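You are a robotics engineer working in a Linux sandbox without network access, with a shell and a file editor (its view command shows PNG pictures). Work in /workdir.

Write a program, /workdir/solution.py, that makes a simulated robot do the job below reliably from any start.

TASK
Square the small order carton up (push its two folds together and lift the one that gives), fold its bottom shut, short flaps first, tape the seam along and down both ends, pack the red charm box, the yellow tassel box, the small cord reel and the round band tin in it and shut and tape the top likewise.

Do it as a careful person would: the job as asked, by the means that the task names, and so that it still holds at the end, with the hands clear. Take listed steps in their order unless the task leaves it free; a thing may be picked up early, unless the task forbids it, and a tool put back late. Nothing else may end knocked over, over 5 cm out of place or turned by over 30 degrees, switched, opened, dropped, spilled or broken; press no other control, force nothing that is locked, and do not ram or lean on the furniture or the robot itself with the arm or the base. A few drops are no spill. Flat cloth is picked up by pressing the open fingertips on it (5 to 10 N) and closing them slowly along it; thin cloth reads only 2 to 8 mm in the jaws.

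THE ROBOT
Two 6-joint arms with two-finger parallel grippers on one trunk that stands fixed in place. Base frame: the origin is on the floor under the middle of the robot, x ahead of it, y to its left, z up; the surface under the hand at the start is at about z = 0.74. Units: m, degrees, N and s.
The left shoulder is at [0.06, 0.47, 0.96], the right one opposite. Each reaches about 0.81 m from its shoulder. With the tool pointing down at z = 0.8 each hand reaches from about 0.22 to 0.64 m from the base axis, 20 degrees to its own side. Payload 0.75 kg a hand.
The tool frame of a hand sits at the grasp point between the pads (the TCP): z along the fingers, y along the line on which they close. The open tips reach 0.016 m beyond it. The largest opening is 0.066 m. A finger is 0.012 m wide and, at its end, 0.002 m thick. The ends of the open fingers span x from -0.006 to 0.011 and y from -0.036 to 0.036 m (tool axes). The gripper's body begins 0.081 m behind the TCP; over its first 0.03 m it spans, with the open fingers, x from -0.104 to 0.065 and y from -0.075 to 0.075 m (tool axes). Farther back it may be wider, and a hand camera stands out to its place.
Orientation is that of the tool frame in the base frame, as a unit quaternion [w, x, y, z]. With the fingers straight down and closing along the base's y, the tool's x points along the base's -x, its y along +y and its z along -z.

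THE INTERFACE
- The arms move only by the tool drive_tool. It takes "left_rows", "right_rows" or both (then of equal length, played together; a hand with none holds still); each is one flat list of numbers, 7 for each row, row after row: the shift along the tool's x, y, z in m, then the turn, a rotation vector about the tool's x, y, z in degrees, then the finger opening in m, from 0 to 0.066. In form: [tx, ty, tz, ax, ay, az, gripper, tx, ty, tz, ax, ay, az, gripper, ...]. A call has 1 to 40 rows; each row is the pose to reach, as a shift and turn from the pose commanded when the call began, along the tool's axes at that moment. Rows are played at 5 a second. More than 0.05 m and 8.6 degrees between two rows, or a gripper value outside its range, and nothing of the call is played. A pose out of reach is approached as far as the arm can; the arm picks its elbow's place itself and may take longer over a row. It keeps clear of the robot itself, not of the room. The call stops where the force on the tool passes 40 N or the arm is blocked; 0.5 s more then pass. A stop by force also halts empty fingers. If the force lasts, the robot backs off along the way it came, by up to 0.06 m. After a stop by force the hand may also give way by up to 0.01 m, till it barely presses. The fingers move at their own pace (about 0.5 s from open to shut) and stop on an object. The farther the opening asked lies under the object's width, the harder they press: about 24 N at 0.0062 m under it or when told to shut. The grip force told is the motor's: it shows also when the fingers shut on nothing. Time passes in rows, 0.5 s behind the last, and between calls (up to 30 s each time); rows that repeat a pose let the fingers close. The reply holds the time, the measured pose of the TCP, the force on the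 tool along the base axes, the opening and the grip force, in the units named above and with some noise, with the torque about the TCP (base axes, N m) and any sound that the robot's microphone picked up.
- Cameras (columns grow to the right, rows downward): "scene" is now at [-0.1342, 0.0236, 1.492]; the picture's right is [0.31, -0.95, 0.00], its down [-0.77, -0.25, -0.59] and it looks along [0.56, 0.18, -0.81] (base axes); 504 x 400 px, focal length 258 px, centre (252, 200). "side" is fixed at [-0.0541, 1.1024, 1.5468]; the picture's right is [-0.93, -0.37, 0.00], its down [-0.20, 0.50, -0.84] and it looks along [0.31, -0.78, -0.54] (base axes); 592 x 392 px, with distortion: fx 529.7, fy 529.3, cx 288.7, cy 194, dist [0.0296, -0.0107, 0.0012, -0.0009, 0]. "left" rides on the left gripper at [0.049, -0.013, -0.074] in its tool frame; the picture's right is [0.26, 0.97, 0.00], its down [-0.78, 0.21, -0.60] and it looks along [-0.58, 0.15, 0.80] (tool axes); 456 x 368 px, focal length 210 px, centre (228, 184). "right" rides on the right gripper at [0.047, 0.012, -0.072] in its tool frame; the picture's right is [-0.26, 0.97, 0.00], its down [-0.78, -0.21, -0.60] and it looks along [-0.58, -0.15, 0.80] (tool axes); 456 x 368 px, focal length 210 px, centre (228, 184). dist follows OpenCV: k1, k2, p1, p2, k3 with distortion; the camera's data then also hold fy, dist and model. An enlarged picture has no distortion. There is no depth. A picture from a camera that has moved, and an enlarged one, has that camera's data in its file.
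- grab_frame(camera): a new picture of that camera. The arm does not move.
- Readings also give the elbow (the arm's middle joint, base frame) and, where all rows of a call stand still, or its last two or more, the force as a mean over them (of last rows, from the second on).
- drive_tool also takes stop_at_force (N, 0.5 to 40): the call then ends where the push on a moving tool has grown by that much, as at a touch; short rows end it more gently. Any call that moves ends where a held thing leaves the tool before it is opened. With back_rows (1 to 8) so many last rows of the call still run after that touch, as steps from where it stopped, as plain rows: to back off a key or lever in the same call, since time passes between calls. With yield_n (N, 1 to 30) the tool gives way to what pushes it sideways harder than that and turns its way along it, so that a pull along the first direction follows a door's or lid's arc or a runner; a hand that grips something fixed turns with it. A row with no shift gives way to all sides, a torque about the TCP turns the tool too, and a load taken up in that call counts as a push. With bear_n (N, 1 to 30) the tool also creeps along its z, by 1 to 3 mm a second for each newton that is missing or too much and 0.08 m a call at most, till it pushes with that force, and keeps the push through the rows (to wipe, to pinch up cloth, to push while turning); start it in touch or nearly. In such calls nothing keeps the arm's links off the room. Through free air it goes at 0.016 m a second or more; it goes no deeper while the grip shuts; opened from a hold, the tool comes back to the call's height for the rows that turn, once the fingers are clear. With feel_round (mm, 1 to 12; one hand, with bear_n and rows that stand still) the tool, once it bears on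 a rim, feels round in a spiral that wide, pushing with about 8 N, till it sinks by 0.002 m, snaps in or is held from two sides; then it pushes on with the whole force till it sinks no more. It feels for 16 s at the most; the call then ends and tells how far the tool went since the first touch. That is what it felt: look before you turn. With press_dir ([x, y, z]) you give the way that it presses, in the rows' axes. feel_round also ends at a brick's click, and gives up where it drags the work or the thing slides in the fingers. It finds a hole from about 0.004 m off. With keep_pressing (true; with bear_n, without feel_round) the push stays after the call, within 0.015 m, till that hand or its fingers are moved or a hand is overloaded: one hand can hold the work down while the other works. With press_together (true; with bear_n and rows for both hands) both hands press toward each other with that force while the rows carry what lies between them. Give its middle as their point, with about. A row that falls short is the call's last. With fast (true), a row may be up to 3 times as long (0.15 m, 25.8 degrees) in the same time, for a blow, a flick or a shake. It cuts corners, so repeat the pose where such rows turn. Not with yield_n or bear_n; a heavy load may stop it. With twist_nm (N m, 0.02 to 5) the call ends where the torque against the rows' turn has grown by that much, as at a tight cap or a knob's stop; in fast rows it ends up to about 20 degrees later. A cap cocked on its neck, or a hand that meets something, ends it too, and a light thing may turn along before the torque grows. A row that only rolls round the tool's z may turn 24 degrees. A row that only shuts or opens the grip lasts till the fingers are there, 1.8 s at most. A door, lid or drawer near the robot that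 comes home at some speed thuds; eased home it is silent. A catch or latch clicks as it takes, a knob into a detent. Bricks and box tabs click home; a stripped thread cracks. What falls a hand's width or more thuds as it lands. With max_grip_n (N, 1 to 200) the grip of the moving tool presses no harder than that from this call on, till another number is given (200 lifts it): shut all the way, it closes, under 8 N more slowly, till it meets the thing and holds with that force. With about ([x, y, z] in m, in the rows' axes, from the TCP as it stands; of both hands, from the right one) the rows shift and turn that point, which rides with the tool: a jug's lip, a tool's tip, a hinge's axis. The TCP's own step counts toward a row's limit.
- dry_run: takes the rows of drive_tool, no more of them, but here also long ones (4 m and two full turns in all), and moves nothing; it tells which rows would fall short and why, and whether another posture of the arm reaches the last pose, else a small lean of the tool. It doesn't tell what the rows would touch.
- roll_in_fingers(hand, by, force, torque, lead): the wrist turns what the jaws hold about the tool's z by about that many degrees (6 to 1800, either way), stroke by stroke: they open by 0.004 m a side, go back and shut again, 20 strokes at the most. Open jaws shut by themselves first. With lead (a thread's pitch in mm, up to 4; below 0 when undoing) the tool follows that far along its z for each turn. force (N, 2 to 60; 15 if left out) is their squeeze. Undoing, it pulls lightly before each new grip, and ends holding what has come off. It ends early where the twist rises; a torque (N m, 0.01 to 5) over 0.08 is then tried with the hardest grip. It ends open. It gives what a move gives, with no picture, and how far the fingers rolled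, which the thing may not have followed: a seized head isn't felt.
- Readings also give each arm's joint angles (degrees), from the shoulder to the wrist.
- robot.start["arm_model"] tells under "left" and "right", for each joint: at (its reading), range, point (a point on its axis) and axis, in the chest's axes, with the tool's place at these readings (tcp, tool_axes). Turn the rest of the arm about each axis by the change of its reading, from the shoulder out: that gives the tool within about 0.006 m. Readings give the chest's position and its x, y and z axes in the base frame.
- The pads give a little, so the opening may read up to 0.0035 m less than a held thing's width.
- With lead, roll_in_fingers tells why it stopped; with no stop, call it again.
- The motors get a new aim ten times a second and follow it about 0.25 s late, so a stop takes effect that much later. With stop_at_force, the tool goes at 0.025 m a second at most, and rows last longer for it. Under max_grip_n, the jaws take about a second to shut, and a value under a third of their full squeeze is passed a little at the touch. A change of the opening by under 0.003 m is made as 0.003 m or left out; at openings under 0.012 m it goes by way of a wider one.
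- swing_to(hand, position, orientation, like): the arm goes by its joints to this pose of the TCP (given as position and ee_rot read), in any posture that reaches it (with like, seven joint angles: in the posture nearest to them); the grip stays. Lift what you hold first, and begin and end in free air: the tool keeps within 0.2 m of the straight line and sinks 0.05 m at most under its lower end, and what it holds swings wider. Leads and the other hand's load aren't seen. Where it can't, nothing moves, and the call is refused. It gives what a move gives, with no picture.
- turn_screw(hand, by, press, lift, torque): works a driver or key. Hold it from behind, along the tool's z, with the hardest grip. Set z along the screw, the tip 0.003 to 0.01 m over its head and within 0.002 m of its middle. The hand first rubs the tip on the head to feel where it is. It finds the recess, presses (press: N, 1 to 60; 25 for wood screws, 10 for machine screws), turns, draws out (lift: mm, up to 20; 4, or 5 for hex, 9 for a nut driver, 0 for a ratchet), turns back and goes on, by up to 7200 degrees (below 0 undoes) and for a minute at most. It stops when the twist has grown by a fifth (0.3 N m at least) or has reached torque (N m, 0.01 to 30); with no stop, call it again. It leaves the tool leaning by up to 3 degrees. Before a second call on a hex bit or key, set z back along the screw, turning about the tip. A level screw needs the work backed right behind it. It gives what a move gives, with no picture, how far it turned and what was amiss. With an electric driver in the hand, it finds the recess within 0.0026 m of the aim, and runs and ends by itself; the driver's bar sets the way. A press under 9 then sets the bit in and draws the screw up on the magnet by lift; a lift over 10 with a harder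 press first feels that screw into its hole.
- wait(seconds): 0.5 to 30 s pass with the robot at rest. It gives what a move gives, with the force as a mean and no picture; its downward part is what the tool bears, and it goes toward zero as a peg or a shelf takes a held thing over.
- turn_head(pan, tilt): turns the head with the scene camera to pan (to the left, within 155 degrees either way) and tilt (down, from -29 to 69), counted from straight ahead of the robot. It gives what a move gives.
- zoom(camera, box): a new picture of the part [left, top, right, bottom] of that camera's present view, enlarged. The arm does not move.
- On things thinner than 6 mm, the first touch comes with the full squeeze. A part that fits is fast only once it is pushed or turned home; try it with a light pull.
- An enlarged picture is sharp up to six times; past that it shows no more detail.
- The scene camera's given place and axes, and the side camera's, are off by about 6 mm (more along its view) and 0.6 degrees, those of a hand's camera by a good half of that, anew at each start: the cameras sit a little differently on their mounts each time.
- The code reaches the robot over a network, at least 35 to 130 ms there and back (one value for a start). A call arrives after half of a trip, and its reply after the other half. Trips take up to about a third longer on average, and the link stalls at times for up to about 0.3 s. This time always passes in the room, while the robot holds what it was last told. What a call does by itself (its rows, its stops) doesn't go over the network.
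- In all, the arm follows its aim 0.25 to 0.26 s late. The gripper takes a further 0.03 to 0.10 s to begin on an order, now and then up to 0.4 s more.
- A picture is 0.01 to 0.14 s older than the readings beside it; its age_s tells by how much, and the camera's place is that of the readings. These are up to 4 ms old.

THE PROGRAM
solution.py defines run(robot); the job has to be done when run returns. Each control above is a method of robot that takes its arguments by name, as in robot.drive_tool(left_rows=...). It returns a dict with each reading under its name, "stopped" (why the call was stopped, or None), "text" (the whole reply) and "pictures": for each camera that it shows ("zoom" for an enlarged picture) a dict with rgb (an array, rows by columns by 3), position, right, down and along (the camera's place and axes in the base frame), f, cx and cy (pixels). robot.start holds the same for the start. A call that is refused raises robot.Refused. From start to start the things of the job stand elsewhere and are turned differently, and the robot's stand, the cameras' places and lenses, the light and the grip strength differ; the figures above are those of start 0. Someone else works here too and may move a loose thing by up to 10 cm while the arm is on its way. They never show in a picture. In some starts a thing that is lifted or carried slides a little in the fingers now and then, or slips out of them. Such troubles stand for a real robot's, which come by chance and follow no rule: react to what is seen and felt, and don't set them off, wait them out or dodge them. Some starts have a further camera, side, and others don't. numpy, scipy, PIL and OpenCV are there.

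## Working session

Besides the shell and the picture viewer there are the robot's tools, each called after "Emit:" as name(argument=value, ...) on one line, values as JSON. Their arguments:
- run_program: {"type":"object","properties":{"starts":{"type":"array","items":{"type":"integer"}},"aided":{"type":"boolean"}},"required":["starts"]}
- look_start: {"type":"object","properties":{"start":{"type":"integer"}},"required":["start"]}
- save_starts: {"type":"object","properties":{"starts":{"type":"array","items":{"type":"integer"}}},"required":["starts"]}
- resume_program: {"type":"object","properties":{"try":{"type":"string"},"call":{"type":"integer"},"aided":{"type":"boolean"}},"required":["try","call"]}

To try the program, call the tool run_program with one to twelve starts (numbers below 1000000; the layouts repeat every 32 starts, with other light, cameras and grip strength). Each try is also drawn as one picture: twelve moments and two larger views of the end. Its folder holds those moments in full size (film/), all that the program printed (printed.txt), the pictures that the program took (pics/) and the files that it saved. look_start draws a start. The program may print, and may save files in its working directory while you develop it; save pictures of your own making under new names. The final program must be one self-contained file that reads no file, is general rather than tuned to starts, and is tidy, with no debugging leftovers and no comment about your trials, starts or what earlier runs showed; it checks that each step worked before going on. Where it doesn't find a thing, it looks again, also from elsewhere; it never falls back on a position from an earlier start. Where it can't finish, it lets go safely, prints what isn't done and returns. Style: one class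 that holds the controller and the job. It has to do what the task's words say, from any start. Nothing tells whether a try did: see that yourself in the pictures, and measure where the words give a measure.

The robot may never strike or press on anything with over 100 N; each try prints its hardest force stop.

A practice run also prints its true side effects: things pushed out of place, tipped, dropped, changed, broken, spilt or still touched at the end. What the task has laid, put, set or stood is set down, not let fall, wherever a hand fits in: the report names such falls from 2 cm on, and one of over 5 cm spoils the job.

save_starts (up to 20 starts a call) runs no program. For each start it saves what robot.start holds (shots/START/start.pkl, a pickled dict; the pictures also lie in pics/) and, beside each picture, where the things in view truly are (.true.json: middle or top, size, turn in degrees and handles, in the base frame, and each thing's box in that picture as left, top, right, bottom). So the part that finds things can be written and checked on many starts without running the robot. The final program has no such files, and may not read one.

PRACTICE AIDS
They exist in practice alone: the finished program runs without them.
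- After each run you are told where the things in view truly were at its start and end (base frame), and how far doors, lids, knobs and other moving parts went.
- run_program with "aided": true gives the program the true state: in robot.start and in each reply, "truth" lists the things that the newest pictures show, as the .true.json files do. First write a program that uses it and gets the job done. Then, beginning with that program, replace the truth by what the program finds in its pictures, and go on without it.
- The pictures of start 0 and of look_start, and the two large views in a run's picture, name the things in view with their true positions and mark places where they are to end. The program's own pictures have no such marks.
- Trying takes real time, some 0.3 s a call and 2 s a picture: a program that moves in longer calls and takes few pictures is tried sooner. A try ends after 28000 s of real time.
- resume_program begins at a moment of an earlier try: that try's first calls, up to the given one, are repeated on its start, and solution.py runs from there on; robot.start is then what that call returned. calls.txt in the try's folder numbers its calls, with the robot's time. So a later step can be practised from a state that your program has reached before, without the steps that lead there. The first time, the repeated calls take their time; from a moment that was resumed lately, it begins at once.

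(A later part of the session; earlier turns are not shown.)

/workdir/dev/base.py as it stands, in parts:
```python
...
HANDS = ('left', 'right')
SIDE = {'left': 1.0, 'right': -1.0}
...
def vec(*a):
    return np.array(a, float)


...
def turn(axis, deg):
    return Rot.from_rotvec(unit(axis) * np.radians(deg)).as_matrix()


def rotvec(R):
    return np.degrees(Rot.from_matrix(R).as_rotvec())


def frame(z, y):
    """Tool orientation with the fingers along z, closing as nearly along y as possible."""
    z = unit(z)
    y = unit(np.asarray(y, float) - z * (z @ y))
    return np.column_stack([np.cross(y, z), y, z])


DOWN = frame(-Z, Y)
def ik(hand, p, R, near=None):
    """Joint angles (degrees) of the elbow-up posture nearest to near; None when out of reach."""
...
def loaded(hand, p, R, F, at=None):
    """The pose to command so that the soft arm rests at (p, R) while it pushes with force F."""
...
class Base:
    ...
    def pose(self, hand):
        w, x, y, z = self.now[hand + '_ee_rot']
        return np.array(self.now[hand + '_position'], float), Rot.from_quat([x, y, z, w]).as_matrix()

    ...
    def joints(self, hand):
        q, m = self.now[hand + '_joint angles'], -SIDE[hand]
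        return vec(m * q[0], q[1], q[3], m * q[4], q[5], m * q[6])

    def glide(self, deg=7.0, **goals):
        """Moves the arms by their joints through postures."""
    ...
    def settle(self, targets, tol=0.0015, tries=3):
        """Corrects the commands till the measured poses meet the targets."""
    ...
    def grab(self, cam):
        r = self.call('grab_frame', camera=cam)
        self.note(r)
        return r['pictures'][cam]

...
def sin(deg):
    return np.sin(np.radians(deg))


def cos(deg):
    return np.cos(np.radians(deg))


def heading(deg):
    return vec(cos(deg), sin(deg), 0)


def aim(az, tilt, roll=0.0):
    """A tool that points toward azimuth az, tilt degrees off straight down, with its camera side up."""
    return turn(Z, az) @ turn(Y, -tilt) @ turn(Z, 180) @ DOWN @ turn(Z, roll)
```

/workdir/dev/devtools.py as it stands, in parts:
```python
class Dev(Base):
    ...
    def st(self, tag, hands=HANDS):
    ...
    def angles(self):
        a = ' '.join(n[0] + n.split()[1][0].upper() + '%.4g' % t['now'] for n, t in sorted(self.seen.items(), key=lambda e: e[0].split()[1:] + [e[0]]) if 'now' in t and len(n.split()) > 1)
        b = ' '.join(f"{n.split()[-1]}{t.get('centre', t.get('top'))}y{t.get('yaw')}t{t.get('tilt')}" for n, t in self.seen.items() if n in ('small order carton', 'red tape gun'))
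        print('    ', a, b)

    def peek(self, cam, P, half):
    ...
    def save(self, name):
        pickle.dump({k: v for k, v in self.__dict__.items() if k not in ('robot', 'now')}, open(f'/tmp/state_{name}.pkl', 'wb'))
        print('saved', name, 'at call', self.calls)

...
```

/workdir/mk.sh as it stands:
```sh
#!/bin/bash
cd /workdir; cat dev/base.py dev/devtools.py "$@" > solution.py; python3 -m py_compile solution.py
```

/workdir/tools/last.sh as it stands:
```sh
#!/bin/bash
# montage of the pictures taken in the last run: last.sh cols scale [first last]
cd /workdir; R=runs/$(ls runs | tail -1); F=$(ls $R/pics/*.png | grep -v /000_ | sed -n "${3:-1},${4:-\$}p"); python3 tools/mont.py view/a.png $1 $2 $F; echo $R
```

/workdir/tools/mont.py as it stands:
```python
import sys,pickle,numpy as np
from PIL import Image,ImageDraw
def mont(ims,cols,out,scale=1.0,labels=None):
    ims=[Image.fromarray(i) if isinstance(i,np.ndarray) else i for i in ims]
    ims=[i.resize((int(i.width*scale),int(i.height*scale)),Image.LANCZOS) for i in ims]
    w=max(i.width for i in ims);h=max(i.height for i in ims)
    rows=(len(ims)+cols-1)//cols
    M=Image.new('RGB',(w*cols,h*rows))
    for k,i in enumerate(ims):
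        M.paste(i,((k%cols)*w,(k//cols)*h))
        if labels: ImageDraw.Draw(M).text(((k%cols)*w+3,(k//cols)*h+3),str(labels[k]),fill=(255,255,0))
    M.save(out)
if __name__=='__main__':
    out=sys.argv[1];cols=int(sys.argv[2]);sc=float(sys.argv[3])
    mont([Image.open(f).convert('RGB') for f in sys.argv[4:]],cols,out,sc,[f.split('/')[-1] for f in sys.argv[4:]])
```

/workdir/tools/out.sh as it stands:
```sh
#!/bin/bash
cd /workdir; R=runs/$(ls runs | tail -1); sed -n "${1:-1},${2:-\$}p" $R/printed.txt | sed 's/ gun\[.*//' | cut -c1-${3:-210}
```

View /workdir/view/a.png

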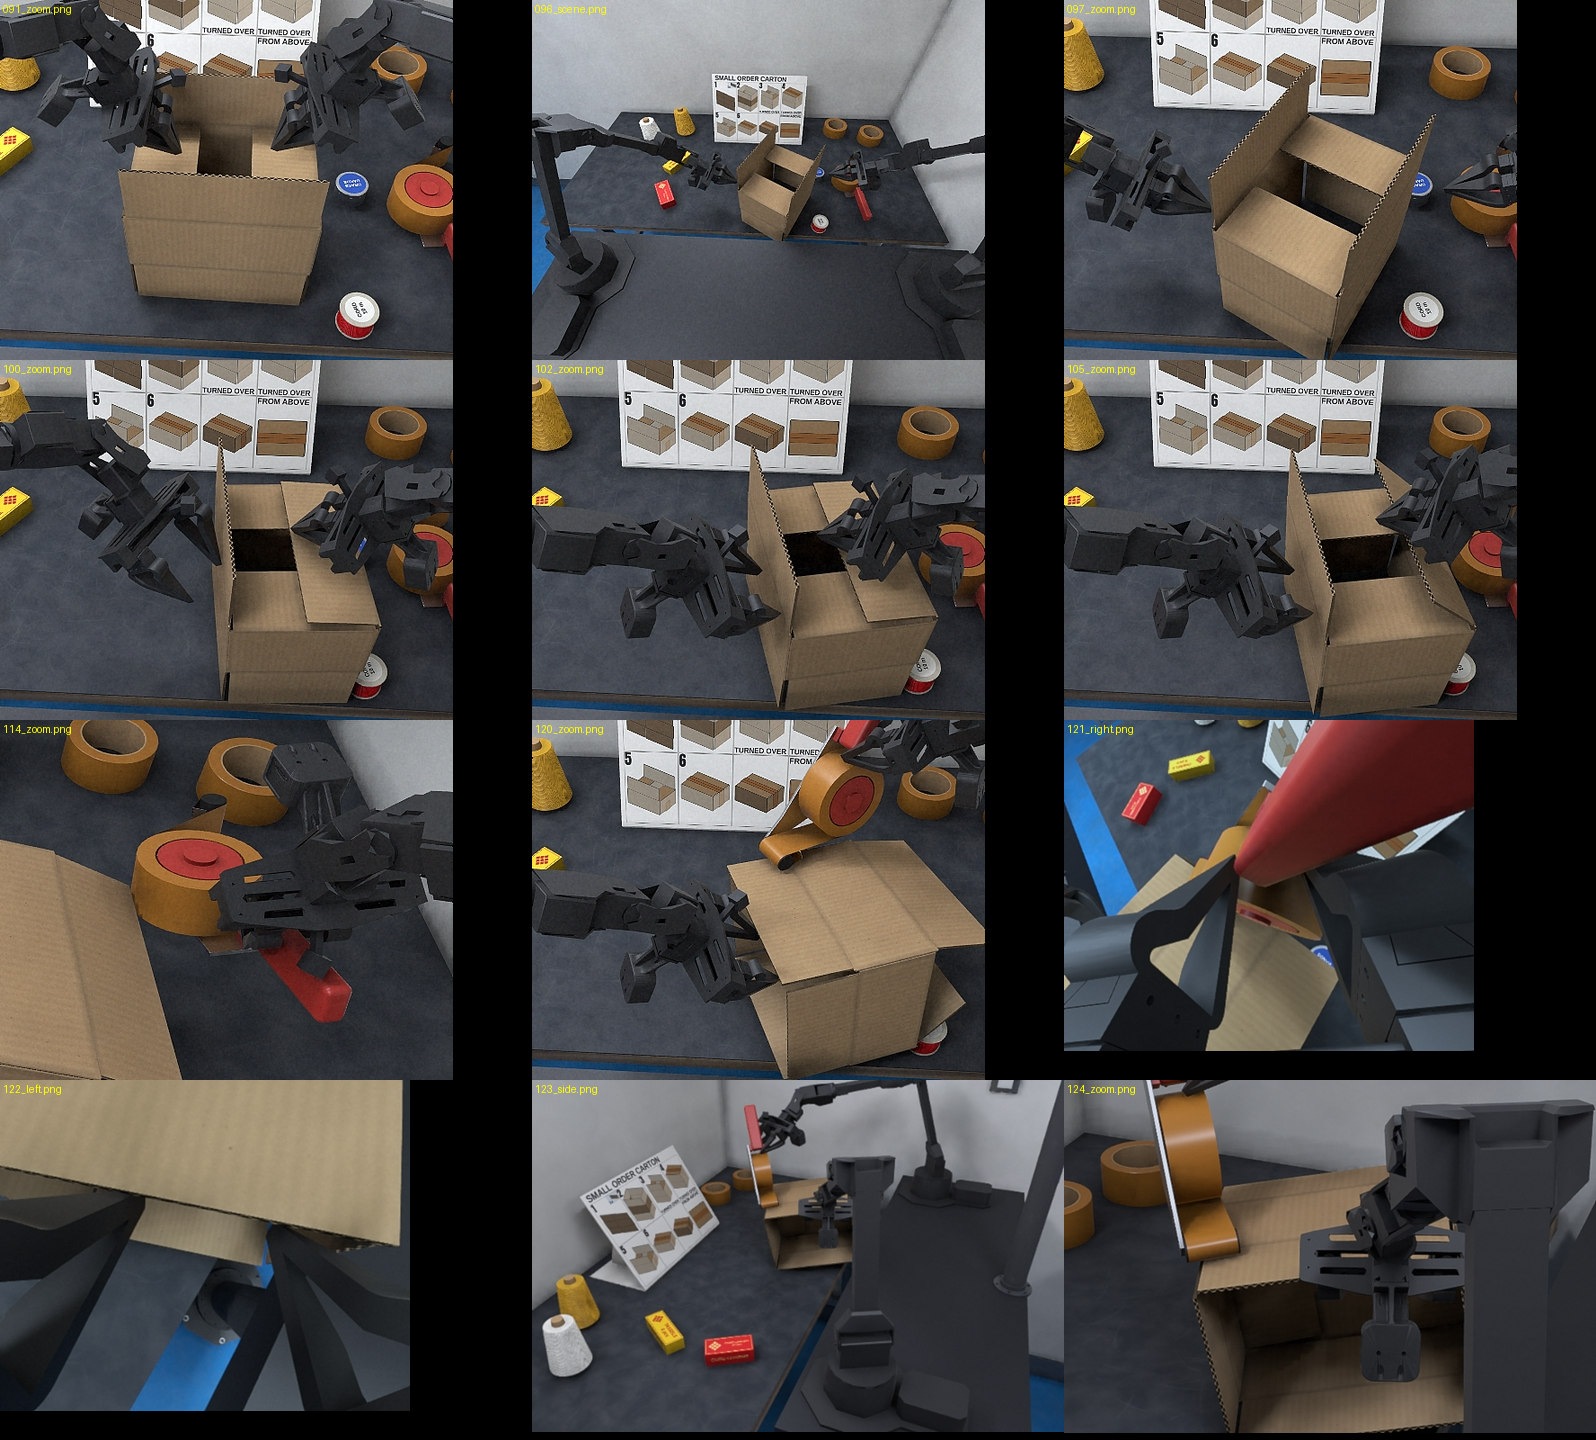

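```bash
cd /workdir
cat > /tmp/k3.py <<'E'
import sys; sys.path.insert(0,'/workdir/dev')
from base import *
np.set_printoptions(suppress=True,precision=0,linewidth=200)
def gunR(t, lean):
    u=-(Z*cos(lean)+t*sin(lean)); w=np.cross(Z,t); return np.column_stack([u,np.cross(w,u),w])
b=34
GRIP=vec(-.185,.036,-.005); RG=frame(vec(sin(b),0,-cos(b)),-Y)
def path(c,t,rim,l0=-5,l1=55):
    P=[(c-t*.135+Z*(rim-.06),l0),(c-t*.135+Z*(rim+.012),l0),(c-t*.06+Z*(rim+.015),0),(c+Z*(rim+.015),10),(c+t*.06+Z*(rim+.015),20),(c+t*.12+Z*(rim+.015),35),(c+t*.135+Z*rim,l1),(c+t*.135+Z*(rim-.055),l1),(c+t*.15+Z*(rim-.055),l1-30)]
    return [(r+gunR(t,a)@GRIP,gunR(t,a)@RG) for r,a in P]
if __name__=='__main__':
  for az in (90,105,120,135,150,165,180):
    t=turn(Z,az)@X
    for x in (.36,.40):
        row=[]
        for y in (0,-.05,-.1,-.15):
            dm=0;q5=999;q6=0;q4=0
            for rim in (.93,.845):
                q=vec(40,20,90,0,40,0)
                for p,R in path(vec(x,y,0),t,rim):
                    dm=max(dm,np.linalg.norm(p-.2*R[:,2]-vec(.06,-.47,.96)))
                    q1=ik('right',p,R,q)
                    if q1 is not None: q=q1; q5=min(q5,abs(q[4])); q6=max(q6,abs(q[5])); q4=max(q4,abs(q[3]))
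            row.append('d%.2f q5>%3d q4<%3d q6<%3d'%(dm,q5,q4,q6))
        print(az,x,' | '.join(row))
  t=heading(135)
  for rim in (.93,.845):
    q=vec(40,20,90,0,40,0)
    for p,R in path(vec(.38,-.08,0),t,rim):
        q=ik('right',p,R,q); print(q, (p*1000), (p-.2*R[:,2])*1000)
E
python3 /tmp/k3.py
```

```text
90 0.36 d0.86 q5> 47 q4< 75 q6<117 | d0.81 q5> 43 q4< 78 q6<118 | d0.76 q5> 38 q4< 82 q6<117 | d0.71 q5> 30 q4< 85 q6<114
90 0.4 d0.86 q5> 43 q4< 76 q6<114 | d0.82 q5> 38 q4< 80 q6<116 | d0.77 q5> 32 q4< 85 q6<116 | d0.72 q5> 25 q4<120 q6<123
105 0.36 d0.79 q5> 26 q4< 87 q6<112 | d0.75 q5> 21 q4<121 q6<117 | d0.70 q5> 14 q4<131 q6<118 | d0.65 q5>  6 q4< 62 q6< 78
105 0.4 d0.80 q5> 22 q4< 86 q6<108 | d0.75 q5> 16 q4<126 q6<121 | d0.70 q5> 10 q4<138 q6<127 | d0.65 q5>  5 q4< 63 q6< 73
120 0.36 d0.72 q5>  5 q4<155 q6<145 | d0.67 q5>  3 q4< 61 q6< 66 | d0.62 q5>  8 q4<251 q6<249 | d0.58 q5> 14 q4<252 q6<255
120 0.4 d0.72 q5>  2 q4< 72 q6< 79 | d0.67 q5>  3 q4< 71 q6< 74 | d0.62 q5>  9 q4<251 q6<246 | d0.58 q5> 12 q4<253 q6<253
135 0.36 d0.64 q5> 12 q4< 75 q6< 77 | d0.59 q5> 14 q4< 82 q6< 88 | d0.54 q5> 15 q4< 84 q6< 94 | d0.49 q5> 16 q4< 82 q6< 98
135 0.4 d0.63 q5> 16 q4< 65 q6< 68 | d0.58 q5> 16 q4< 76 q6< 81 | d0.54 q5> 17 q4< 79 q6< 88 | d0.49 q5> 14 q4< 82 q6< 93
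150 0.36 d0.54 q5> 17 q4< 82 q6< 75 | d0.51 q5> 14 q4< 85 q6< 84 | d0.49 q5> 13 q4< 88 q6< 90 | d0.48 q5> 15 q4<122 q6<137
150 0.4 d0.56 q5> 18 q4< 84 q6< 70 | d0.54 q5> 15 q4< 88 q6< 78 | d0.53 q5> 15 q4< 92 q6< 85 | d0.52 q5> 13 q4<134 q6<152
165 0.36 d0.59 q5> 13 q4< 99 q6< 74 | d0.57 q5> 10 q4<101 q6< 83 | d0.55 q5>  9 q4<103 q6< 89 | d0.54 q5> 11 q4< 97 q6<120
165 0.4 d0.62 q5> 13 q4<104 q6< 73 | d0.60 q5> 10 q4< 97 q6<125 | d0.58 q5> 11 q4< 97 q6<121 | d0.57 q5> 15 q4< 97 q6<122
180 0.36 d0.65 q5>  8 q4<107 q6<125 | d0.62 q5>  9 q4<197 q6<169 | d0.60 q5>  9 q4<182 q6<153 | d0.59 q5>  7 q4<167 q6<155
180 0.4 d0.68 q5>  6 q4<172 q6<142 | d0.66 q5>  3 q4<157 q6<126 | d0.64 q5>  0 q4< 84 q6<131 | d0.62 q5>  5 q4<118 q6<156
[ 22.   5. 103.  51.  29. -57.] [ 516. -209. 1051.] [ 405. -333. 1163.]
[ 22.   2.  92.  37.  39. -40.] [ 516. -209. 1123.] [ 405. -333. 1235.]
[ 37.  -3.  97.  13.  31. -15.] [ 451. -144. 1130.] [ 334. -262. 1242.]
[ 56.  -2.  96. -27.  34.  20.] [ 386.  -79. 1133.] [ 255. -182. 1244.]
[ 72.   5.  89. -49.  47.  38.] [ 320.  -13. 1131.] [ 176. -103. 1236.]
[ 87.  21.  72. -61.  66.  39.] [ 245.   63. 1117.] [  82.   -9. 1209.]
[ 95.  38.  57. -72.  78.  32.] [ 196.  112. 1066.] [  13.   59. 1130.]
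[ 95.  41.  64. -74.  75.  41.] [ 196.  112. 1011.] [  13.   59. 1075.]
[ 86.  19.  83. -61.  55.  54.] [ 245.   62. 1058.] [  95.  -22. 1159.]
[ 22.  12. 111.  81.  22. -89.] [ 516. -209.  966.] [ 405. -333. 1078.]
[ 22.   6. 104.  54.  27. -61.] [ 516. -209. 1038.] [ 405. -333. 1150.]
[ 37.   0. 109.  25.  16. -28.] [ 451. -144. 1045.] [ 334. -262. 1157.]
[ 56.   1. 109. -45.  21.  41.] [ 386.  -79. 1048.] [ 255. -182. 1159.]
[ 72.   8. 101. -63.  38.  57.] [ 320.  -13. 1046.] [ 176. -103. 1151.]
[ 87.  23.  84. -68.  59.  54.] [ 245.   63. 1032.] [  82.   -9. 1124.]
[ 95.  43.  66. -75.  74.  45.] [196. 112. 981.] [  13.   59. 1045.]
[ 95.  47.  68. -77.  72.  52.] [196. 112. 926.] [ 13.  59. 990.]
[ 86.  25.  91. -71.  49.  71.] [245.  62. 973.] [  95.  -22. 1074.]
```

```bash
cd /workdir; cat > dev/e20.py <<'E'

def gunR(t, lean):
    u=-(Z*cos(lean)+t*sin(lean)); w=np.cross(Z,t); return np.column_stack([u,np.cross(w,u),w])
def run(robot):
    j = Dev(robot)
    cc=vec(.397,-.002,.9265); Q=turn(Z,-1)
    for h in HANDS:
        s=SIDE[h]; t=28; phi=50; z=vec(0,-s*sin(t),-cos(t)); R=frame(z,np.cross(z,Z))
        tip=cc+Q@(vec(0,s*.12,0)+.08*vec(0,-s*sin(phi),cos(phi))+.003*vec(0,s*cos(phi),sin(phi)))
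        j.cmd[h]=(tip-.016*z,R)
    def look():
        j.peek('scene',[.4,-.03,.92],.3); j.angles()
    j.views={}
    def go(ws,**kw): return j.go(**{h:[w[h] for w in ws] for h in HANDS},**kw)
    def at(tip,R,g=0.0): return (tip-.016*R[:,2],R,g)
    def spin(c,yaw,f,out=0,dz=0):
        u=heading(yaw); n=heading(yaw-90)
        return {h:at(c+SIDE[h]*(.09*u+(.0915+out)*n)+Z*dz,aim(-SIDE[h]*90-22*(1-f),62)) for h in HANDS}
    c0=vec(.397,-.002,.89); c1=vec(.41,-.07,.89)
    go([{h:(j.cmd[h][0]+vec(0,SIDE[h]*.1,.06),None) for h in HANDS},spin(c0,89,0,.03,.15),spin(c0,89,0,.025)]); j.st('pre')
    go([spin(c0+(c1-c0)*f,89+52*f,f*.65) for f in np.linspace(0,1,10)],step=.015,hold=1); j.st('turned')
    go([spin(c1,141,.65,.04)]); look()
    T=j.T['small order carton']; yaw=T['yaw']+180; cc=vec(*T['centre'][:2],.9265)+heading(yaw-90)*.0865; print(cc,yaw)
    n=heading(yaw-90); u=heading(yaw)
    def long(phi,out=.004,dz=0,lead=0):
        w={}
        def axes(s,phi): return -s*n*sin(phi)+Z*cos(phi), s*n*cos(phi)+Z*sin(phi)
        e,m=axes(1,max(0,phi-lead)); R=frame(-u*cos(38)-m*sin(38),e)
        if R[:,0]@m>0: R=R@turn(Z,180)
        w['left']=at(cc+n*.0865+Z*(.0035+dz)+u*.04+e*.0865+m*out,R,.066)
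        e,m=axes(-1,phi)
        w['right']=at(cc-n*.0865+Z*(.0035+dz)+u*.015+e*.055+m*out,aim(80,np.interp(phi,[0,90],[65,45])))
        return w
    w=long(0,.035); print(ik('left',*w['left'][:2]),j.joints('left'),ik('right',*w['right'][:2]),ik('left',*long(90)['left'][:2]))
    p=j.cmd['left'][0]
    j.go(left=(p+vec(0,.08,.08),None))
    q=ik('left',w['left'][0]+n*.04,w['left'][1],vec(-50,0,100,-60,40,0)); print(q)
    j.glide(left=[q])
    go([w]); j.st('pre'); look()
    go([long(p,lead=np.interp(p,[40,75],[0,10])) for p in (0,10,20,30,40,50,60,75,90)],step=.01,hold=1); j.st('90'); look()
    go([long(90,dz=-.008)],step=.01,hold=1); j.st('both'); look()
    j.cc,j.yaw=cc,yaw
    j.go(right=[(j.cmd['right'][0]+Z*.06-n*.03,None)]); j.st('right off'); look()
    j.save('held')
    beta,tu,tz=22,-.070,.75
    t={'centre':[.461,-.338,.769],'yaw':5}
    G=turn(Z,t['yaw']); roll=vec(*t['centre'][:2],0)+G@vec(.0345,.009,0)
    R=G@frame(vec(sin(beta),0,-cos(beta)),-Y)
    p=roll+G@vec(tu,-.026,tz)-.016*R[:,2]
    q=ik('right',p+Z*.15,R,vec(20,0,120,0,30,-160)); print(q,j.joints('right'))
    j.gap['right']=.045
    j.glide(right=[ik('right',vec(.40,-.28,1.0),DOWN,vec(20,0,120,0,30,0)),q])
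    j.settle({'right':(p+Z*.045,R)})
    j.go(step=.02,right=(j.cmd['right'][0]-Z*.045,None)); j.settle({'right':(p,R)},tries=2); j.st('at %d'%beta,['right'])
    j.go(right=(None,None,0.0),hold=3); j.st('shut',['right'])
    c=j.cmd['right'][0]
    j.go(step=.02,right=(c+Z*.15,None),hold=3); j.st('lift',['right'])
    j.peek('scene',[.46,-.34,.9],.2); t=j.T['red tape gun']; print('gun','red tape gun' in j.seen,t); j.grab('right')
    G=turn(Z,t['yaw'])@turn(Y,t['tilt']); roller=vec(*t['centre'])+G@vec(.1415,-.053,0)
    p,R=j.pose('right'); RG=G.T@R; GRIP=G.T@(p-roller); print('grip',GRIP,rotvec(RG@turn(Z,180)@DOWN.T))
    j.RG,j.GRIP=RG,GRIP
    j.save('picked')
    def gun(r,a): G=gunR(u,a); return (r+G@GRIP,G@RG)
    q=ik('right',*gun(cc-u*.18+Z*.03,0),vec(25,0,90,35,40,-40)); print(q, j.joints('right')); q0=j.joints('right')
    q1=ik('right',vec(.42,-.33,1.13),R,q0); print(q1)
    j.glide(right=[q1,q]); j.st('swung',['right']); print(j.now['right_joint angles'])
    j.settle({'right':gun(cc-u*.17-Z*.055,0)}); j.st('ready'); look(); j.grab('right'); j.grab('left')
    j.peek('side',cc,.25)
    j.save('gun')
E
./mk.sh dev/e20.py
```

```text
(no output)
```

Emit:
resume_program(try="031_start0", call=68, aided=true)

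```text
start 0: the program ran to its end; ended at 210 s after 36 calls; force stops 0; side effects: order carton back bottom is still touched; order gun is still touched; picture: runs/035_start0/film.png
truly, at the start (base frame, m): small order carton middle [0.432, 0.135, 0.742], turned -90.0 degrees; red charm box middle [0.384, 0.394, 0.758], turned -149.0 degrees; small order carton inside top [0.387, 0.135, 0.828], turned -90.0 degrees; yellow tassel box middle [0.562, 0.394, 0.756], turned 148.0 degrees; small cord reel middle [0.285, -0.196, 0.759], turned 19.0 degrees; round band tin middle [0.524, -0.213, 0.755], turned 101.0 degrees; small order carton left bottom flap middle [0.342, 0.17, 0.749], turned to 0.0 degrees (shut 90.0, open 0.0); small order carton left wall middle [0.432, 0.17, 0.749], turned to 2.0 degrees (shut 90.0, open 0.0); small order carton front bottom flap middle [0.338, 0.135, 0.742], turned to 0.0 degrees (shut 90.0, open 0.0); small order carton back bottom flap middle [0.338, -0.035, 0.752], turned to 0.0 degrees (shut 90.0, open 0.0); small order carton left top flap middle [0.522, 0.17, 0.749], turned to 0.0 degrees (shut 90.0, open 0.0); small order carton back wall middle [0.432, -0.035, 0.752], turned to 178.0 degrees (shut 90.0, open 0.0); small order carton front top flap middle [0.526, 0.135, 0.742], turned to 0.0 degrees (shut 90.0, open 0.0); small order carton back top flap middle [0.526, -0.035, 0.752], turned to 0.0 degrees (shut 90.0, open 0.0)
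truly, at the end (base frame, m): small order carton middle [0.313, -0.162, 0.876], turned -25.0 degrees; red charm box middle [0.384, 0.394, 0.758], turned -149.0 degrees; small order carton inside top [0.35, -0.083, 0.921], turned -25.0 degrees; yellow tassel box middle [0.562, 0.394, 0.756], turned 148.0 degrees; small cord reel middle [0.285, -0.196, 0.759], turned 19.0 degrees; small order carton back bottom flap middle [0.392, -0.009, 0.971], turned to 1.7 degrees (shut 90.0, open 0.0); red tape gun middle [0.554, -0.184, 1.001], turned -139.0 degrees; small order carton left bottom flap middle [0.281, -0.052, 0.925], turned to 88.5 degrees (shut 90.0, open 0.0); small order carton back wall middle [0.393, -0.007, 0.877], turned to 92.3 degrees (shut 90.0, open 0.0); small order carton front bottom flap middle [0.323, -0.14, 0.963], turned to 33.5 degrees (shut 90.0, open 0.0); small order carton left wall middle [0.243, -0.032, 0.877], turned to 87.7 degrees (shut 90.0, open 0.0); small order carton right bottom flap middle [0.425, -0.117, 0.925], turned to 87.5 degrees (shut 90.0, open 0.0); small order carton right wall middle [0.463, -0.136, 0.877], turned to 87.7 degrees (shut 90.0, open 0.0); small order carton back top flap middle [0.393, -0.006, 0.783], turned to -1.5 degrees (shut 90.0, open 0.0); small order carton left top flap middle [0.243, -0.032, 0.787], turned to -0.0 degrees (shut 90.0, open 0.0); small order carton front top flap middle [0.314, -0.16, 0.783], turned to 2.2 degrees (shut 90.0, open 0.0)
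truly, parts that move: small order carton left bottom flap turns from 90 (shut) to 0 (open) degrees: 0 at the start, 0 to 89.2 on the way, 88.5 at the end; small order carton left wall turns from 90 (shut) to 0 (open) degrees: 2 at the start, 2 to 90.5 on the way, 87.7 at the end; small order carton front bottom flap turns from 90 (shut) to 0 (open) degrees: 0 at the start, -1.2 to 67.4 on the way, 33.5 at the end; small order carton back bottom flap turns from 90 (shut) to 0 (open) degrees: 0 at the start, 0 to 6.3 on the way, 1.7 at the end; small order carton left top flap turns from 90 (shut) to 0 (open) degrees: 0 at the start, 0 to 0 on the way, -0 at the end; small order carton back wall turns from 90 (shut) to 0 (open) degrees: 178 at the start, 89.5 to 178 on the way, 92.3 at the end; small order carton front top flap turns from 90 (shut) to 0 (open) degrees: 0 at the start, 0 to 9.1 on the way, 2.2 at the end; small order carton back top flap turns from 90 (shut) to 0 (open) degrees: 0 at the start, -1.6 to 0.3 on the way, -1.5 at the end
] e[1,-1,0] r[0,0,1] F[2,1,0] g0.0
     bB0 fB-1.2 lB88.3 rB87.1 bT0.3 fT1 lT-0 bW92.3 lW87.7 rW87.7 carton[0.326, -0.119, 0.876]y-37.0t90
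   TEXT 10 left hand out of reach, approached as far as the arm can: row 17 (row 17: the arm can't take that pose from this posture; short by 0.003 m and 2.0 degrees)
[10|177s] 90: L [0.369,0.022,0.981] e[0,0,0] r[0,0,0] F[2,8,3] g66.0 R [0.339,-0.088,0.969] e[-6,-10,23] r[5,-1,0] F[-5,-5,3] g0.0
     bB6.3 fB65.5 lB89.2 rB87.4 bT-1.6 fT6.8 lT-0 bW92.2 lW87.8 rW87.8 carton[0.319, -0.133, 0.876]y-32.0t90
   TEXT 12 left hand out of reach, approached as far as the arm can: row 1 (row 1: the arm can't take that pose from this posture; short by 0.008 m and 4.0 degrees)
[12|178s] both: L [0.366,0.018,0.98] e[0,0,0] r[0,0,0] F[2,8,3] g66.0 R [0.339,-0.087,0.968] e[-6,-10,31] r[5,-1,0] F[-3,-5,4] g0.0
     bB6.3 fB67.4 lB89.2 rB87.6 bT-1.5 fT9.1 lT-0 bW92.2 lW87.8 rW87.8 carton[0.317, -0.136, 0.876]y-32.0t90
[14|179s] right off: L [0.343,0.003,0.98] e[-23,-16,0] r[0,1,-3] F[0,3,2] g65.6 R [0.322,-0.112,1.02] e[-6,-10,23] r[5,-1,0] F[2,1,-1] g0.0
     bB1.7 fB33.5 lB88.5 rB87.5 bT-1.5 fT2.2 lT-0 bW92.3 lW87.7 rW87.7 carton[0.313, -0.161, 0.876]y-25.0t90
saved held at call 15
[  20.11248906   -1.50523827  123.9782716    -9.42995012   36.59088497
 -158.34699164] [ 41.3  -4.3 117.   53.6  37.  105.2]
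[23|196s] at 22: R [0.421,-0.358,0.763] e[3,15,5] r[6,-2,0] F[0,0,-1] g44.8
[24|198s] shut: R [0.421,-0.359,0.762] e[3,15,5] r[6,-2,0] F[2,1,1] g22.4
[25|200s] lift: R [0.408,-0.376,0.898] e[-10,-3,-10] r[5,1,1] F[0,0,-6] g21.8
gun True {'name': 'red tape gun', 'centre': [0.449, -0.353, 0.885], 'size': [0.307, 0.125, 0.058], 'yaw': 8.0, 'tilt': 30, 'foot_top_z': [0.782, 0.988], 'handles': [[0.371, -0.381, 0.931]]}
grip [-0.1855125  0.0355911 -0.0108614] [ -0.11901284 -49.57039096  -2.69610028]
saved picked at call 27
[ 24.56226557  23.85921433  49.84549619  20.24114857  71.07400942
 -27.04837008] [  17.5   -1.5  127.3   -7.7   35.3 -162.4]
[  24.7004764    -6.13322665   85.7895862    -6.74097417   81.9385893
 -160.90489744]
[28|207s] swung: R [0.547,-0.199,1.156] e[-9,-28,14] r[5,0,0] F[-3,-2,-6] g21.8
[20.2, 18.0, 0.0, 58.1, 27.3, 68.7, -31.8]
[31|210s] ready: L [0.344,0.002,0.98] e[-22,-17,0] r[0,1,-3] F[0,2,0] g65.6 R [0.548,-0.165,1.045] e[-6,-15,-2] r[4,2,0] F[0,1,-5] g21.8
     bB1.7 fB33.5 lB88.5 rB87.5 bT-1.5 lT-0 bW92.3 lW87.7 rW87.7 carton[0.313, -0.162, 0.876]y-25.0t90 gun[0.554, -0.184, 1.0]y-139.0t88
saved gun at call 36
```

```bash
cd /workdir; tools/out.sh 1 12; tools/last.sh 3 0.9 3
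```

```text
[1|160s] pre: L [0.517,0.099,0.894] e[-3,0,-3] r[1,0,-1] F[0,-1,0] g0.0 R [0.273,-0.1,0.903] e[-1,3,5] r[0,-1,0] F[1,0,1] g0.0
[2|165s] turned: L [0.396,0.075,0.882] e[-3,3,-15] r[1,2,-1] F[3,-1,-3] g0.0 R [0.419,-0.212,0.9] e[-1,0,3] r[1,0,0] F[-2,0,0] g0.0
     bB0 fB-1.2 lB88.3 rB87.1 bT0.3 fT1 rT-0 bW92.3 lW87.7 rW87.7 carton[0.326, -0.119, 0.876]y-37.0t90
[ 0.378057   -0.04991803  0.9265    ] 143.0
[ -32.08568986   17.21035413  117.81230199   52.73404748  -58.82451372
 -124.23002085] [-26.2  31.8 100.1 -77.8  59.2 -57.3] [  34.99441129   -9.39332806  138.5283832   -83.1820046   -40.20194187
 -121.81070319] [-69.10676396  20.79904503  99.65845147  65.33231353  27.44424797
 -83.75997184]
[ -25.79355542   17.98730563  116.49640417 -121.161188     62.21714087
   52.37364106]
[8|173s] pre: L [0.413,0.086,1.003] e[-2,0,-13] r[1,2,-1] F[2,-1,-2] g65.6 R [0.292,-0.154,0.991] e[1,-1,0] r[0,0,1] F[2,1,0] g0.0
     bB0 fB-1.2 lB88.3 rB87.1 bT0.3 fT1 lT-0 bW92.3 lW87.7 rW87.7 carton[0.326, -0.119, 0.876]y-37.0t90
runs/035_start0
```

View /workdir/view/a.png

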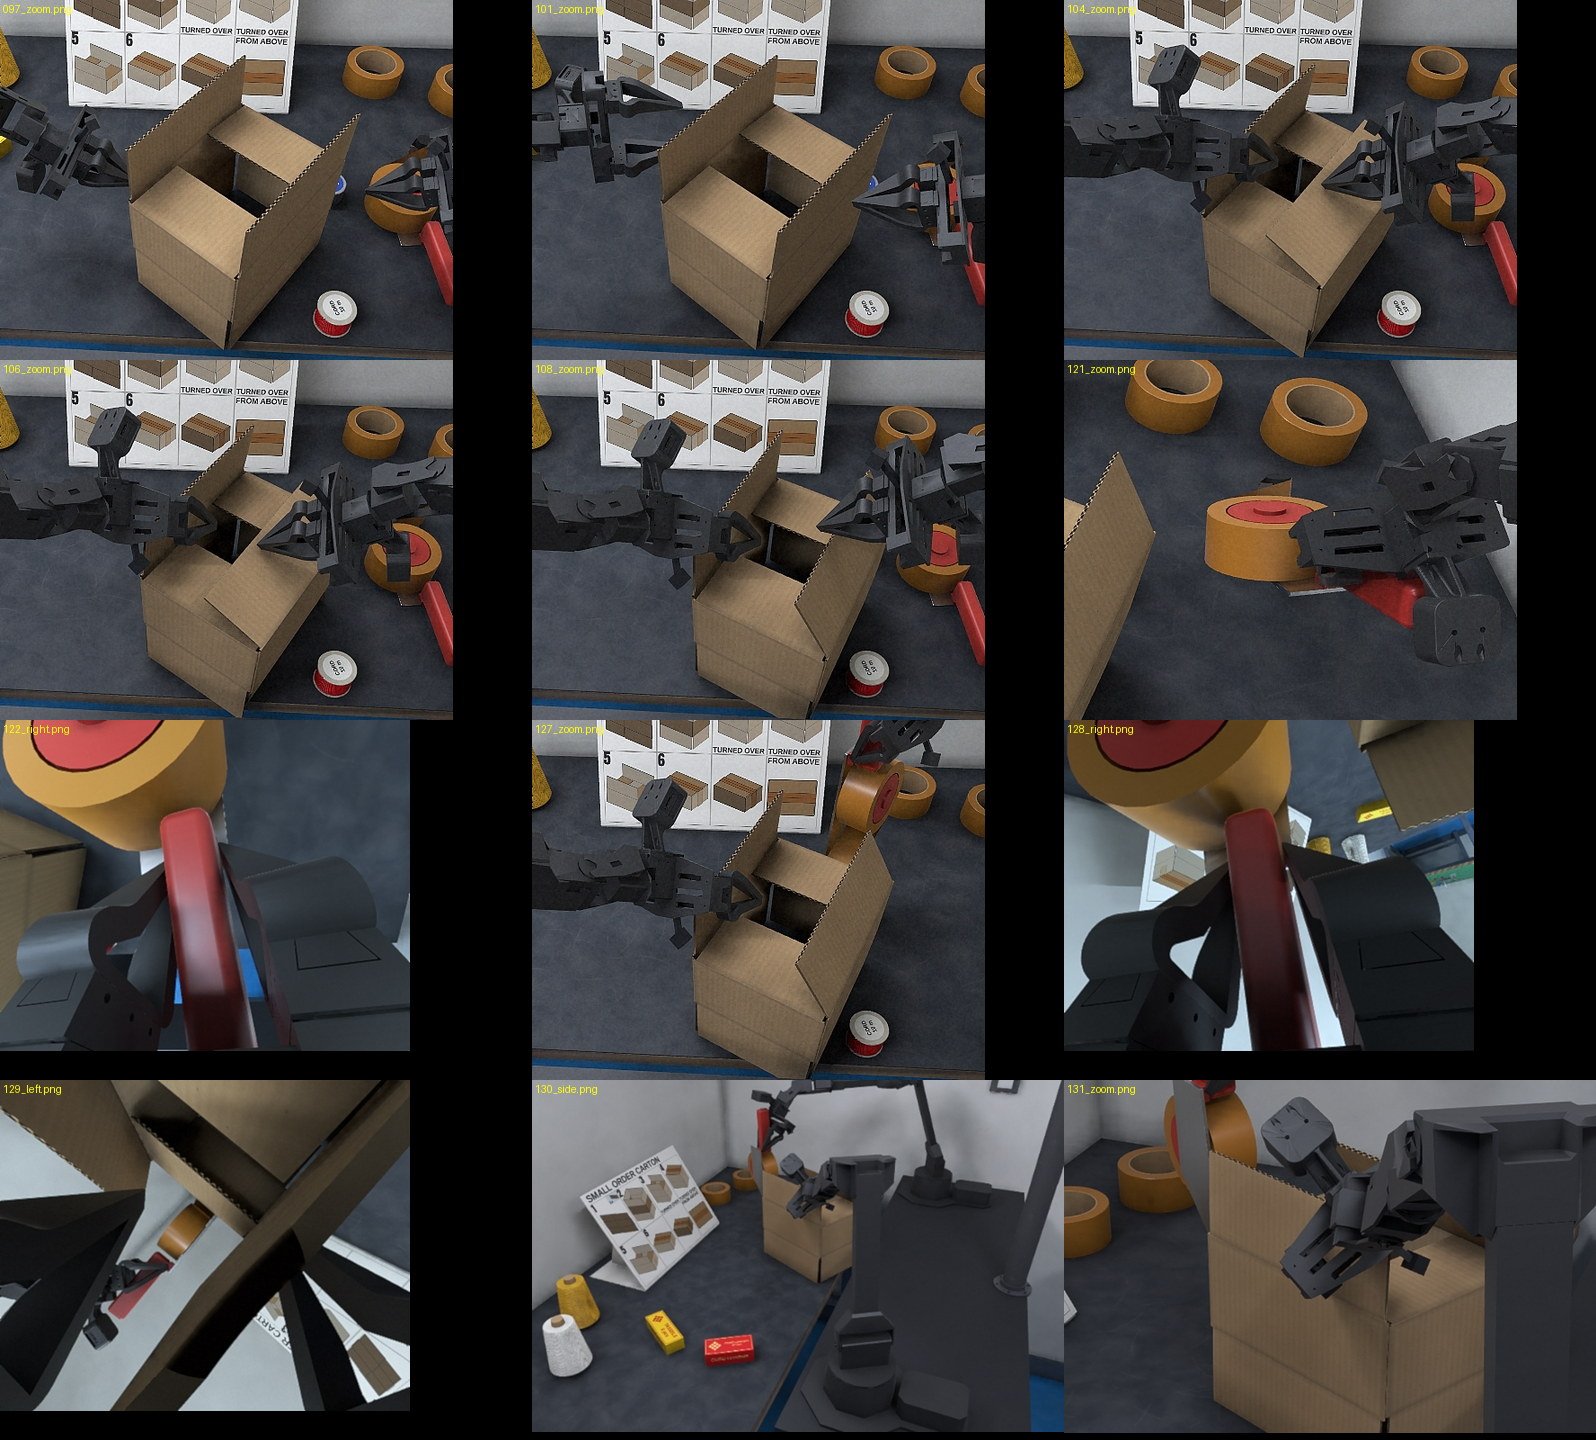

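```bash
cd /workdir
python3 - <<'E'
s=open('/workdir/dev/e20.py').read()
a=s.index("    def long(phi"); b=s.index("    j.cc,j.yaw=cc,yaw")
new='''    def tip(h,phi,r,out,du=0.0):
        s=SIDE[h]; e=-s*n*sin(phi)+Z*cos(phi); m=s*n*cos(phi)+Z*sin(phi)
        return cc+s*n*.0865+Z*.0035+u*(.04+du)+e*r+m*out,m
    def tool(h,phi): return aim(-88,np.interp(phi,[0,90],[58,42]),180) if h=='left' else aim(80,np.interp(phi,[0,90],[62,45]))
    def push(h,phi,F=0,r=.062,out=.003,du=0.0):
        t,m=tip(h,phi,r,out,du); R=tool(h,phi)
        return (*loaded(h,t-.016*R[:,2],R,-m*F,t),0.0)
    def brace(h,F=0,out=.003): return push(h,0,F,-.012,out)
    def fix(**kw): j.go(**kw); j.settle({h:(w[-1] if isinstance(w,list) else w)[:2] for h,w in kw.items()},tries=1)
    q=ik('left',*push('left',0,out=.05)[:2],vec(-30,10,110,-70,40,0)); print(q,j.joints('left'))
    j.go(left=(j.cmd['left'][0]+vec(0,.05,.08),None)); j.glide(left=[q])
    PH=(0,10,20,30,45,60,75,88)
    go([{'left':push('left',0,out=.02),'right':brace('right',out=.02)}]); j.st('pre')
    j.go(step=.012,hold=3,left=[push('left',p,6) for p in PH],right=[brace('right',6*cos(p)) for p in PH]); j.st('a'); look()
    j.go(left=[push('left',60),push('left',30,out=.02),brace('left',out=.02)],right=[brace('right',out=.02),push('right',0,out=.02)]); j.st('pre'); look()
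    j.go(step=.012,hold=1,right=[push('right',p,6,du=-.02*p/88) for p in PH]+[push('right',90,10,du=-.02)],left=[brace('left',6*cos(p)) for p in PH]); j.st('b'); look()
    def both(phi,F=0,out=.003,roll=None):
        t,m=tip('left',phi,.06,out,.01); R=tool('left',phi)
        k=np.sign(R[:,1]@n); R=R@turn(Z,1*k*np.sign(R[2,0])*np.interp(phi,[30,90],[45,0]))
        p=t-.016*R[:,2]-k*.033*R[:,1]
        return (*loaded('left',p,R,-m*F,t),.066)
    w=both(30,out=.02); print('second finger dz',(w[1][:,1]*-np.sign(tool('left',30)[:,1]@n))[2])
    j.go(left=[brace('left',out=.03),push('left',0,out=.05),w]); j.st('pre'); look()
    j.go(step=.012,hold=1,left=[both(p,F) for p,F in ((40,0),(55,2),(70,4),(85,6),(90,10),(90,16))]); j.st('both'); look()
'''
s=s[:a]+new+s[b:]
open('/workdir/dev/e21.py','w').write(s)
E
cat > /tmp/t.py <<'E'
import sys; sys.path.insert(0,'/workdir/dev')
from base import *
n=heading(53); R=aim(-88,52,180); k=np.sign(R[:,1]@n); print(R,k)
R2=R@turn(Z,k*np.sign(R[2,0])*45); print((-k*R2[:,1]))
E
python3 /tmp/t.py
```

```text
[[-0.02148628  0.99939083  0.02750118]
 [ 0.61528643  0.0348995  -0.78753072]
 [-0.78801075  0.         -0.61566148]] 1.0
[-0.69148294 -0.45975088  0.55720775]
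```

```bash
cd /workdir; ./mk.sh dev/e21.py
```

```text
(no output)
```

Emit:
resume_program(try="031_start0", call=68, aided=true)

```text
start 0: the program ran to its end; ended at 221 s after 38 calls; force stops 0; side effects: order carton back bottom is still touched; order gun is still touched; picture: runs/036_start0/film.png
truly, at the start (base frame, m): small order carton middle [0.432, 0.135, 0.742], turned -90.0 degrees; red charm box middle [0.384, 0.394, 0.758], turned -149.0 degrees; small order carton inside top [0.387, 0.135, 0.828], turned -90.0 degrees; yellow tassel box middle [0.562, 0.394, 0.756], turned 148.0 degrees; small cord reel middle [0.285, -0.196, 0.759], turned 19.0 degrees; round band tin middle [0.524, -0.213, 0.755], turned 101.0 degrees; small order carton left bottom flap middle [0.342, 0.17, 0.749], turned to 0.0 degrees (shut 90.0, open 0.0); small order carton left wall middle [0.432, 0.17, 0.749], turned to 2.0 degrees (shut 90.0, open 0.0); small order carton front bottom flap middle [0.338, 0.135, 0.742], turned to 0.0 degrees (shut 90.0, open 0.0); small order carton back bottom flap middle [0.338, -0.035, 0.752], turned to 0.0 degrees (shut 90.0, open 0.0); small order carton left top flap middle [0.522, 0.17, 0.749], turned to 0.0 degrees (shut 90.0, open 0.0); small order carton back wall middle [0.432, -0.035, 0.752], turned to 178.0 degrees (shut 90.0, open 0.0); small order carton front top flap middle [0.526, 0.135, 0.742], turned to 0.0 degrees (shut 90.0, open 0.0); small order carton back top flap middle [0.526, -0.035, 0.752], turned to 0.0 degrees (shut 90.0, open 0.0)
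truly, at the end (base frame, m): small order carton middle [0.342, -0.159, 0.876], turned -31.0 degrees; red charm box middle [0.384, 0.394, 0.758], turned -149.0 degrees; yellow tassel box middle [0.562, 0.394, 0.756], turned 148.0 degrees; small cord reel middle [0.285, -0.196, 0.759], turned 19.0 degrees; small order carton left bottom flap middle [0.318, -0.041, 0.922], turned to 90.0 degrees (shut 90.0, open 0.0); red tape gun middle [0.553, -0.183, 1.013], turned -90.0 degrees; small order carton left wall middle [0.28, -0.021, 0.876], turned to 92.1 degrees (shut 90.0, open 0.0); small order carton back bottom flap middle [0.404, -0.044, 0.926], turned to 90.3 degrees (shut 90.0, open 0.0); small order carton back wall middle [0.426, -0.007, 0.875], turned to 87.9 degrees (shut 90.0, open 0.0); small order carton front bottom flap middle [0.36, -0.13, 0.953], turned to 52.3 degrees (shut 90.0, open 0.0); small order carton left top flap middle [0.279, -0.021, 0.786], turned to -0.6 degrees (shut 90.0, open 0.0); small order carton right bottom flap middle [0.451, -0.125, 0.923], turned to 90.0 degrees (shut 90.0, open 0.0); small order carton right wall middle [0.489, -0.146, 0.876], turned to 92.1 degrees (shut 90.0, open 0.0); small order carton back top flap middle [0.421, -0.015, 0.782], turned to 11.2 degrees (shut 90.0, open 0.0); small order carton front top flap middle [0.342, -0.16, 0.783], turned to 0.8 degrees (shut 90.0, open 0.0); small order carton right top flap middle [0.488, -0.147, 0.786], turned to 0.8 degrees (shut 90.0, open 0.0)
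truly, parts that move: small order carton left bottom flap turns from 90 (shut) to 0 (open) degrees: 0 at the start, 0 to 90.1 on the way, 90 at the end; small order carton left wall turns from 90 (shut) to 0 (open) degrees: 2 at the start, 2 to 92.1 on the way, 92.1 at the end; small order carton front bottom flap turns from 90 (shut) to 0 (open) degrees: 0 at the start, -1.2 to 90.3 on the way, 52.3 at the end; small order carton back bottom flap turns from 90 (shut) to 0 (open) degrees: 0 at the start, 0 to 90.3 on the way, 90.3 at the end; small order carton left top flap turns from 90 (shut) to 0 (open) degrees: 0 at the start, -0.6 to 0 on the way, -0.6 at the end; small order carton back wall turns from 90 (shut) to 0 (open) degrees: 178 at the start, 87.9 to 178 on the way, 87.9 at the end; small order carton front top flap turns from 90 (shut) to 0 (open) degrees: 0 at the start, 0 to 2.4 on the way, 0.8 at the end; small order carton back top flap turns from 90 (shut) to 0 (open) degrees: 0 at the start, -0.2 to 11.2 on the way, 11.2 at the end
 [0.275,-0.126,0.994] e[-3,-2,-6] r[0,0,0] F[1,1,-1] g0.0
     bB47.2 fB-0.9 lB88.3 rB87.7 bT-0.2 fT2.4 lT-0 bW90.8 lW89.2 rW89.2 carton[0.322, -0.121, 0.876]y-39.0t90
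[13|186s] b: L [0.39,0.06,0.917] e[-7,1,-10] r[1,1,-1] F[-1,1,-1] g0.0 R [0.337,-0.071,0.942] e[-4,1,8] r[1,-1,0] F[-4,-3,5] g0.0
     bB46 fB90.1 lB89.8 rB89.8 bT10.8 fT1.2 lT-0.6 bW87.9 lW92.1 rW92.1 carton[0.342, -0.16, 0.877]y-31.0t90
second finger dz 0.5622353070639557
[15|189s] pre: L [0.352,0.041,1.001] e[-5,3,-19] r[1,2,-1] F[0,0,-1] g65.6 R [0.338,-0.07,0.942] e[-3,1,8] r[1,-1,0] F[-4,-3,4] g0.0
     bB46 fB90.2 lB89.9 rB89.9 bT10.8 fT1.2 lT-0.6 bW87.9 lW92.1 rW92.1 carton[0.342, -0.16, 0.877]y-31.0t91
[17|192s] both: L [0.311,0.013,0.951] e[-3,-6,23] r[-3,-2,-2] F[-5,5,24] g64.8 R [0.338,-0.07,0.942] e[-3,1,7] r[1,-1,0] F[-4,-2,4] g0.0
     bB79.5 fB90.3 lB90 rB90 bT10.7 fT1.3 lT-0.6 bW87.9 lW92.1 rW92.1 carton[0.342, -0.16, 0.876]y-31.0t90
[19|193s] right off: L [0.31,0.012,0.945] e[-4,-6,17] r[-2,-2,-2] F[1,-2,16] g65.6 R [0.322,-0.094,0.992] e[0,1,-2] r[0,0,0] F[2,2,1] g0.0
     bB90.3 fB52.4 lB90 rB90 bT10.7 fT1.3 lT-0.6 bW87.9 lW92.1 rW92.1 carton[0.342, -0.16, 0.876]y-31.0t90
saved held at call 20
[  20.11248906   -1.50523827  123.9782716    -9.42995012   36.59088497
 -158.34699164] [ 44.9   1.1 112.9  43.2  36.4 114.6]
[26|208s] at 22: R [0.421,-0.358,0.765] e[2,1,4] r[1,-1,0] F[0,0,0] g44.8
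[27|209s] shut: R [0.421,-0.358,0.765] e[2,1,4] r[1,0,-1] F[-2,-2,2] g22.2
[28|212s] lift: R [0.413,-0.36,0.901] e[-7,-1,-11] r[0,2,0] F[0,-1,-6] g21.8
gun True {'name': 'red tape gun', 'centre': [0.453, -0.337, 0.884], 'size': [0.307, 0.125, 0.058], 'yaw': 7.0, 'tilt': 31, 'foot_top_z': [0.778, 0.99], 'handles': [[0.376, -0.364, 0.933]]}
grip [-0.18659908  0.03525691 -0.00761548] [ -0.73640203 -50.5436618   -1.94437457]
saved picked at call 30
[ 24.68345626  23.6491079   49.53446827  19.83905628  72.49706717
 -27.56384838] [ 2.050e+01 -1.000e-01  1.249e+02 -9.700e+00  3.680e+01 -1.581e+02]
[  25.03584749   -5.98671686   85.62753412   -7.39390012   82.21245571
 -160.485432  ]
[31|218s] swung: R [0.549,-0.177,1.138] e[-3,-5,-5] r[-1,1,0] F[-3,-1,-6] g21.8
[24.4, 22.8, 0.0, 51.6, 19.9, 72.4, -28.1]
[33|220s] ready: L [0.31,0.013,0.945] e[-4,-6,17] r[-2,-2,-2] F[-1,0,16] g65.6 R [0.544,-0.166,1.059] e[2,0,-19] r[0,2,0] F[4,2,-4] g21.8
     bB90.3 fB52.3 lB90 rB90 bT11.2 lT-0.6 bW87.9 lW92.1 rW92.1 carton[0.342, -0.159, 0.876]y-31.0t90 gun[0.553, -0.183, 1.013]y-91.0t90
saved gun at call 38
```

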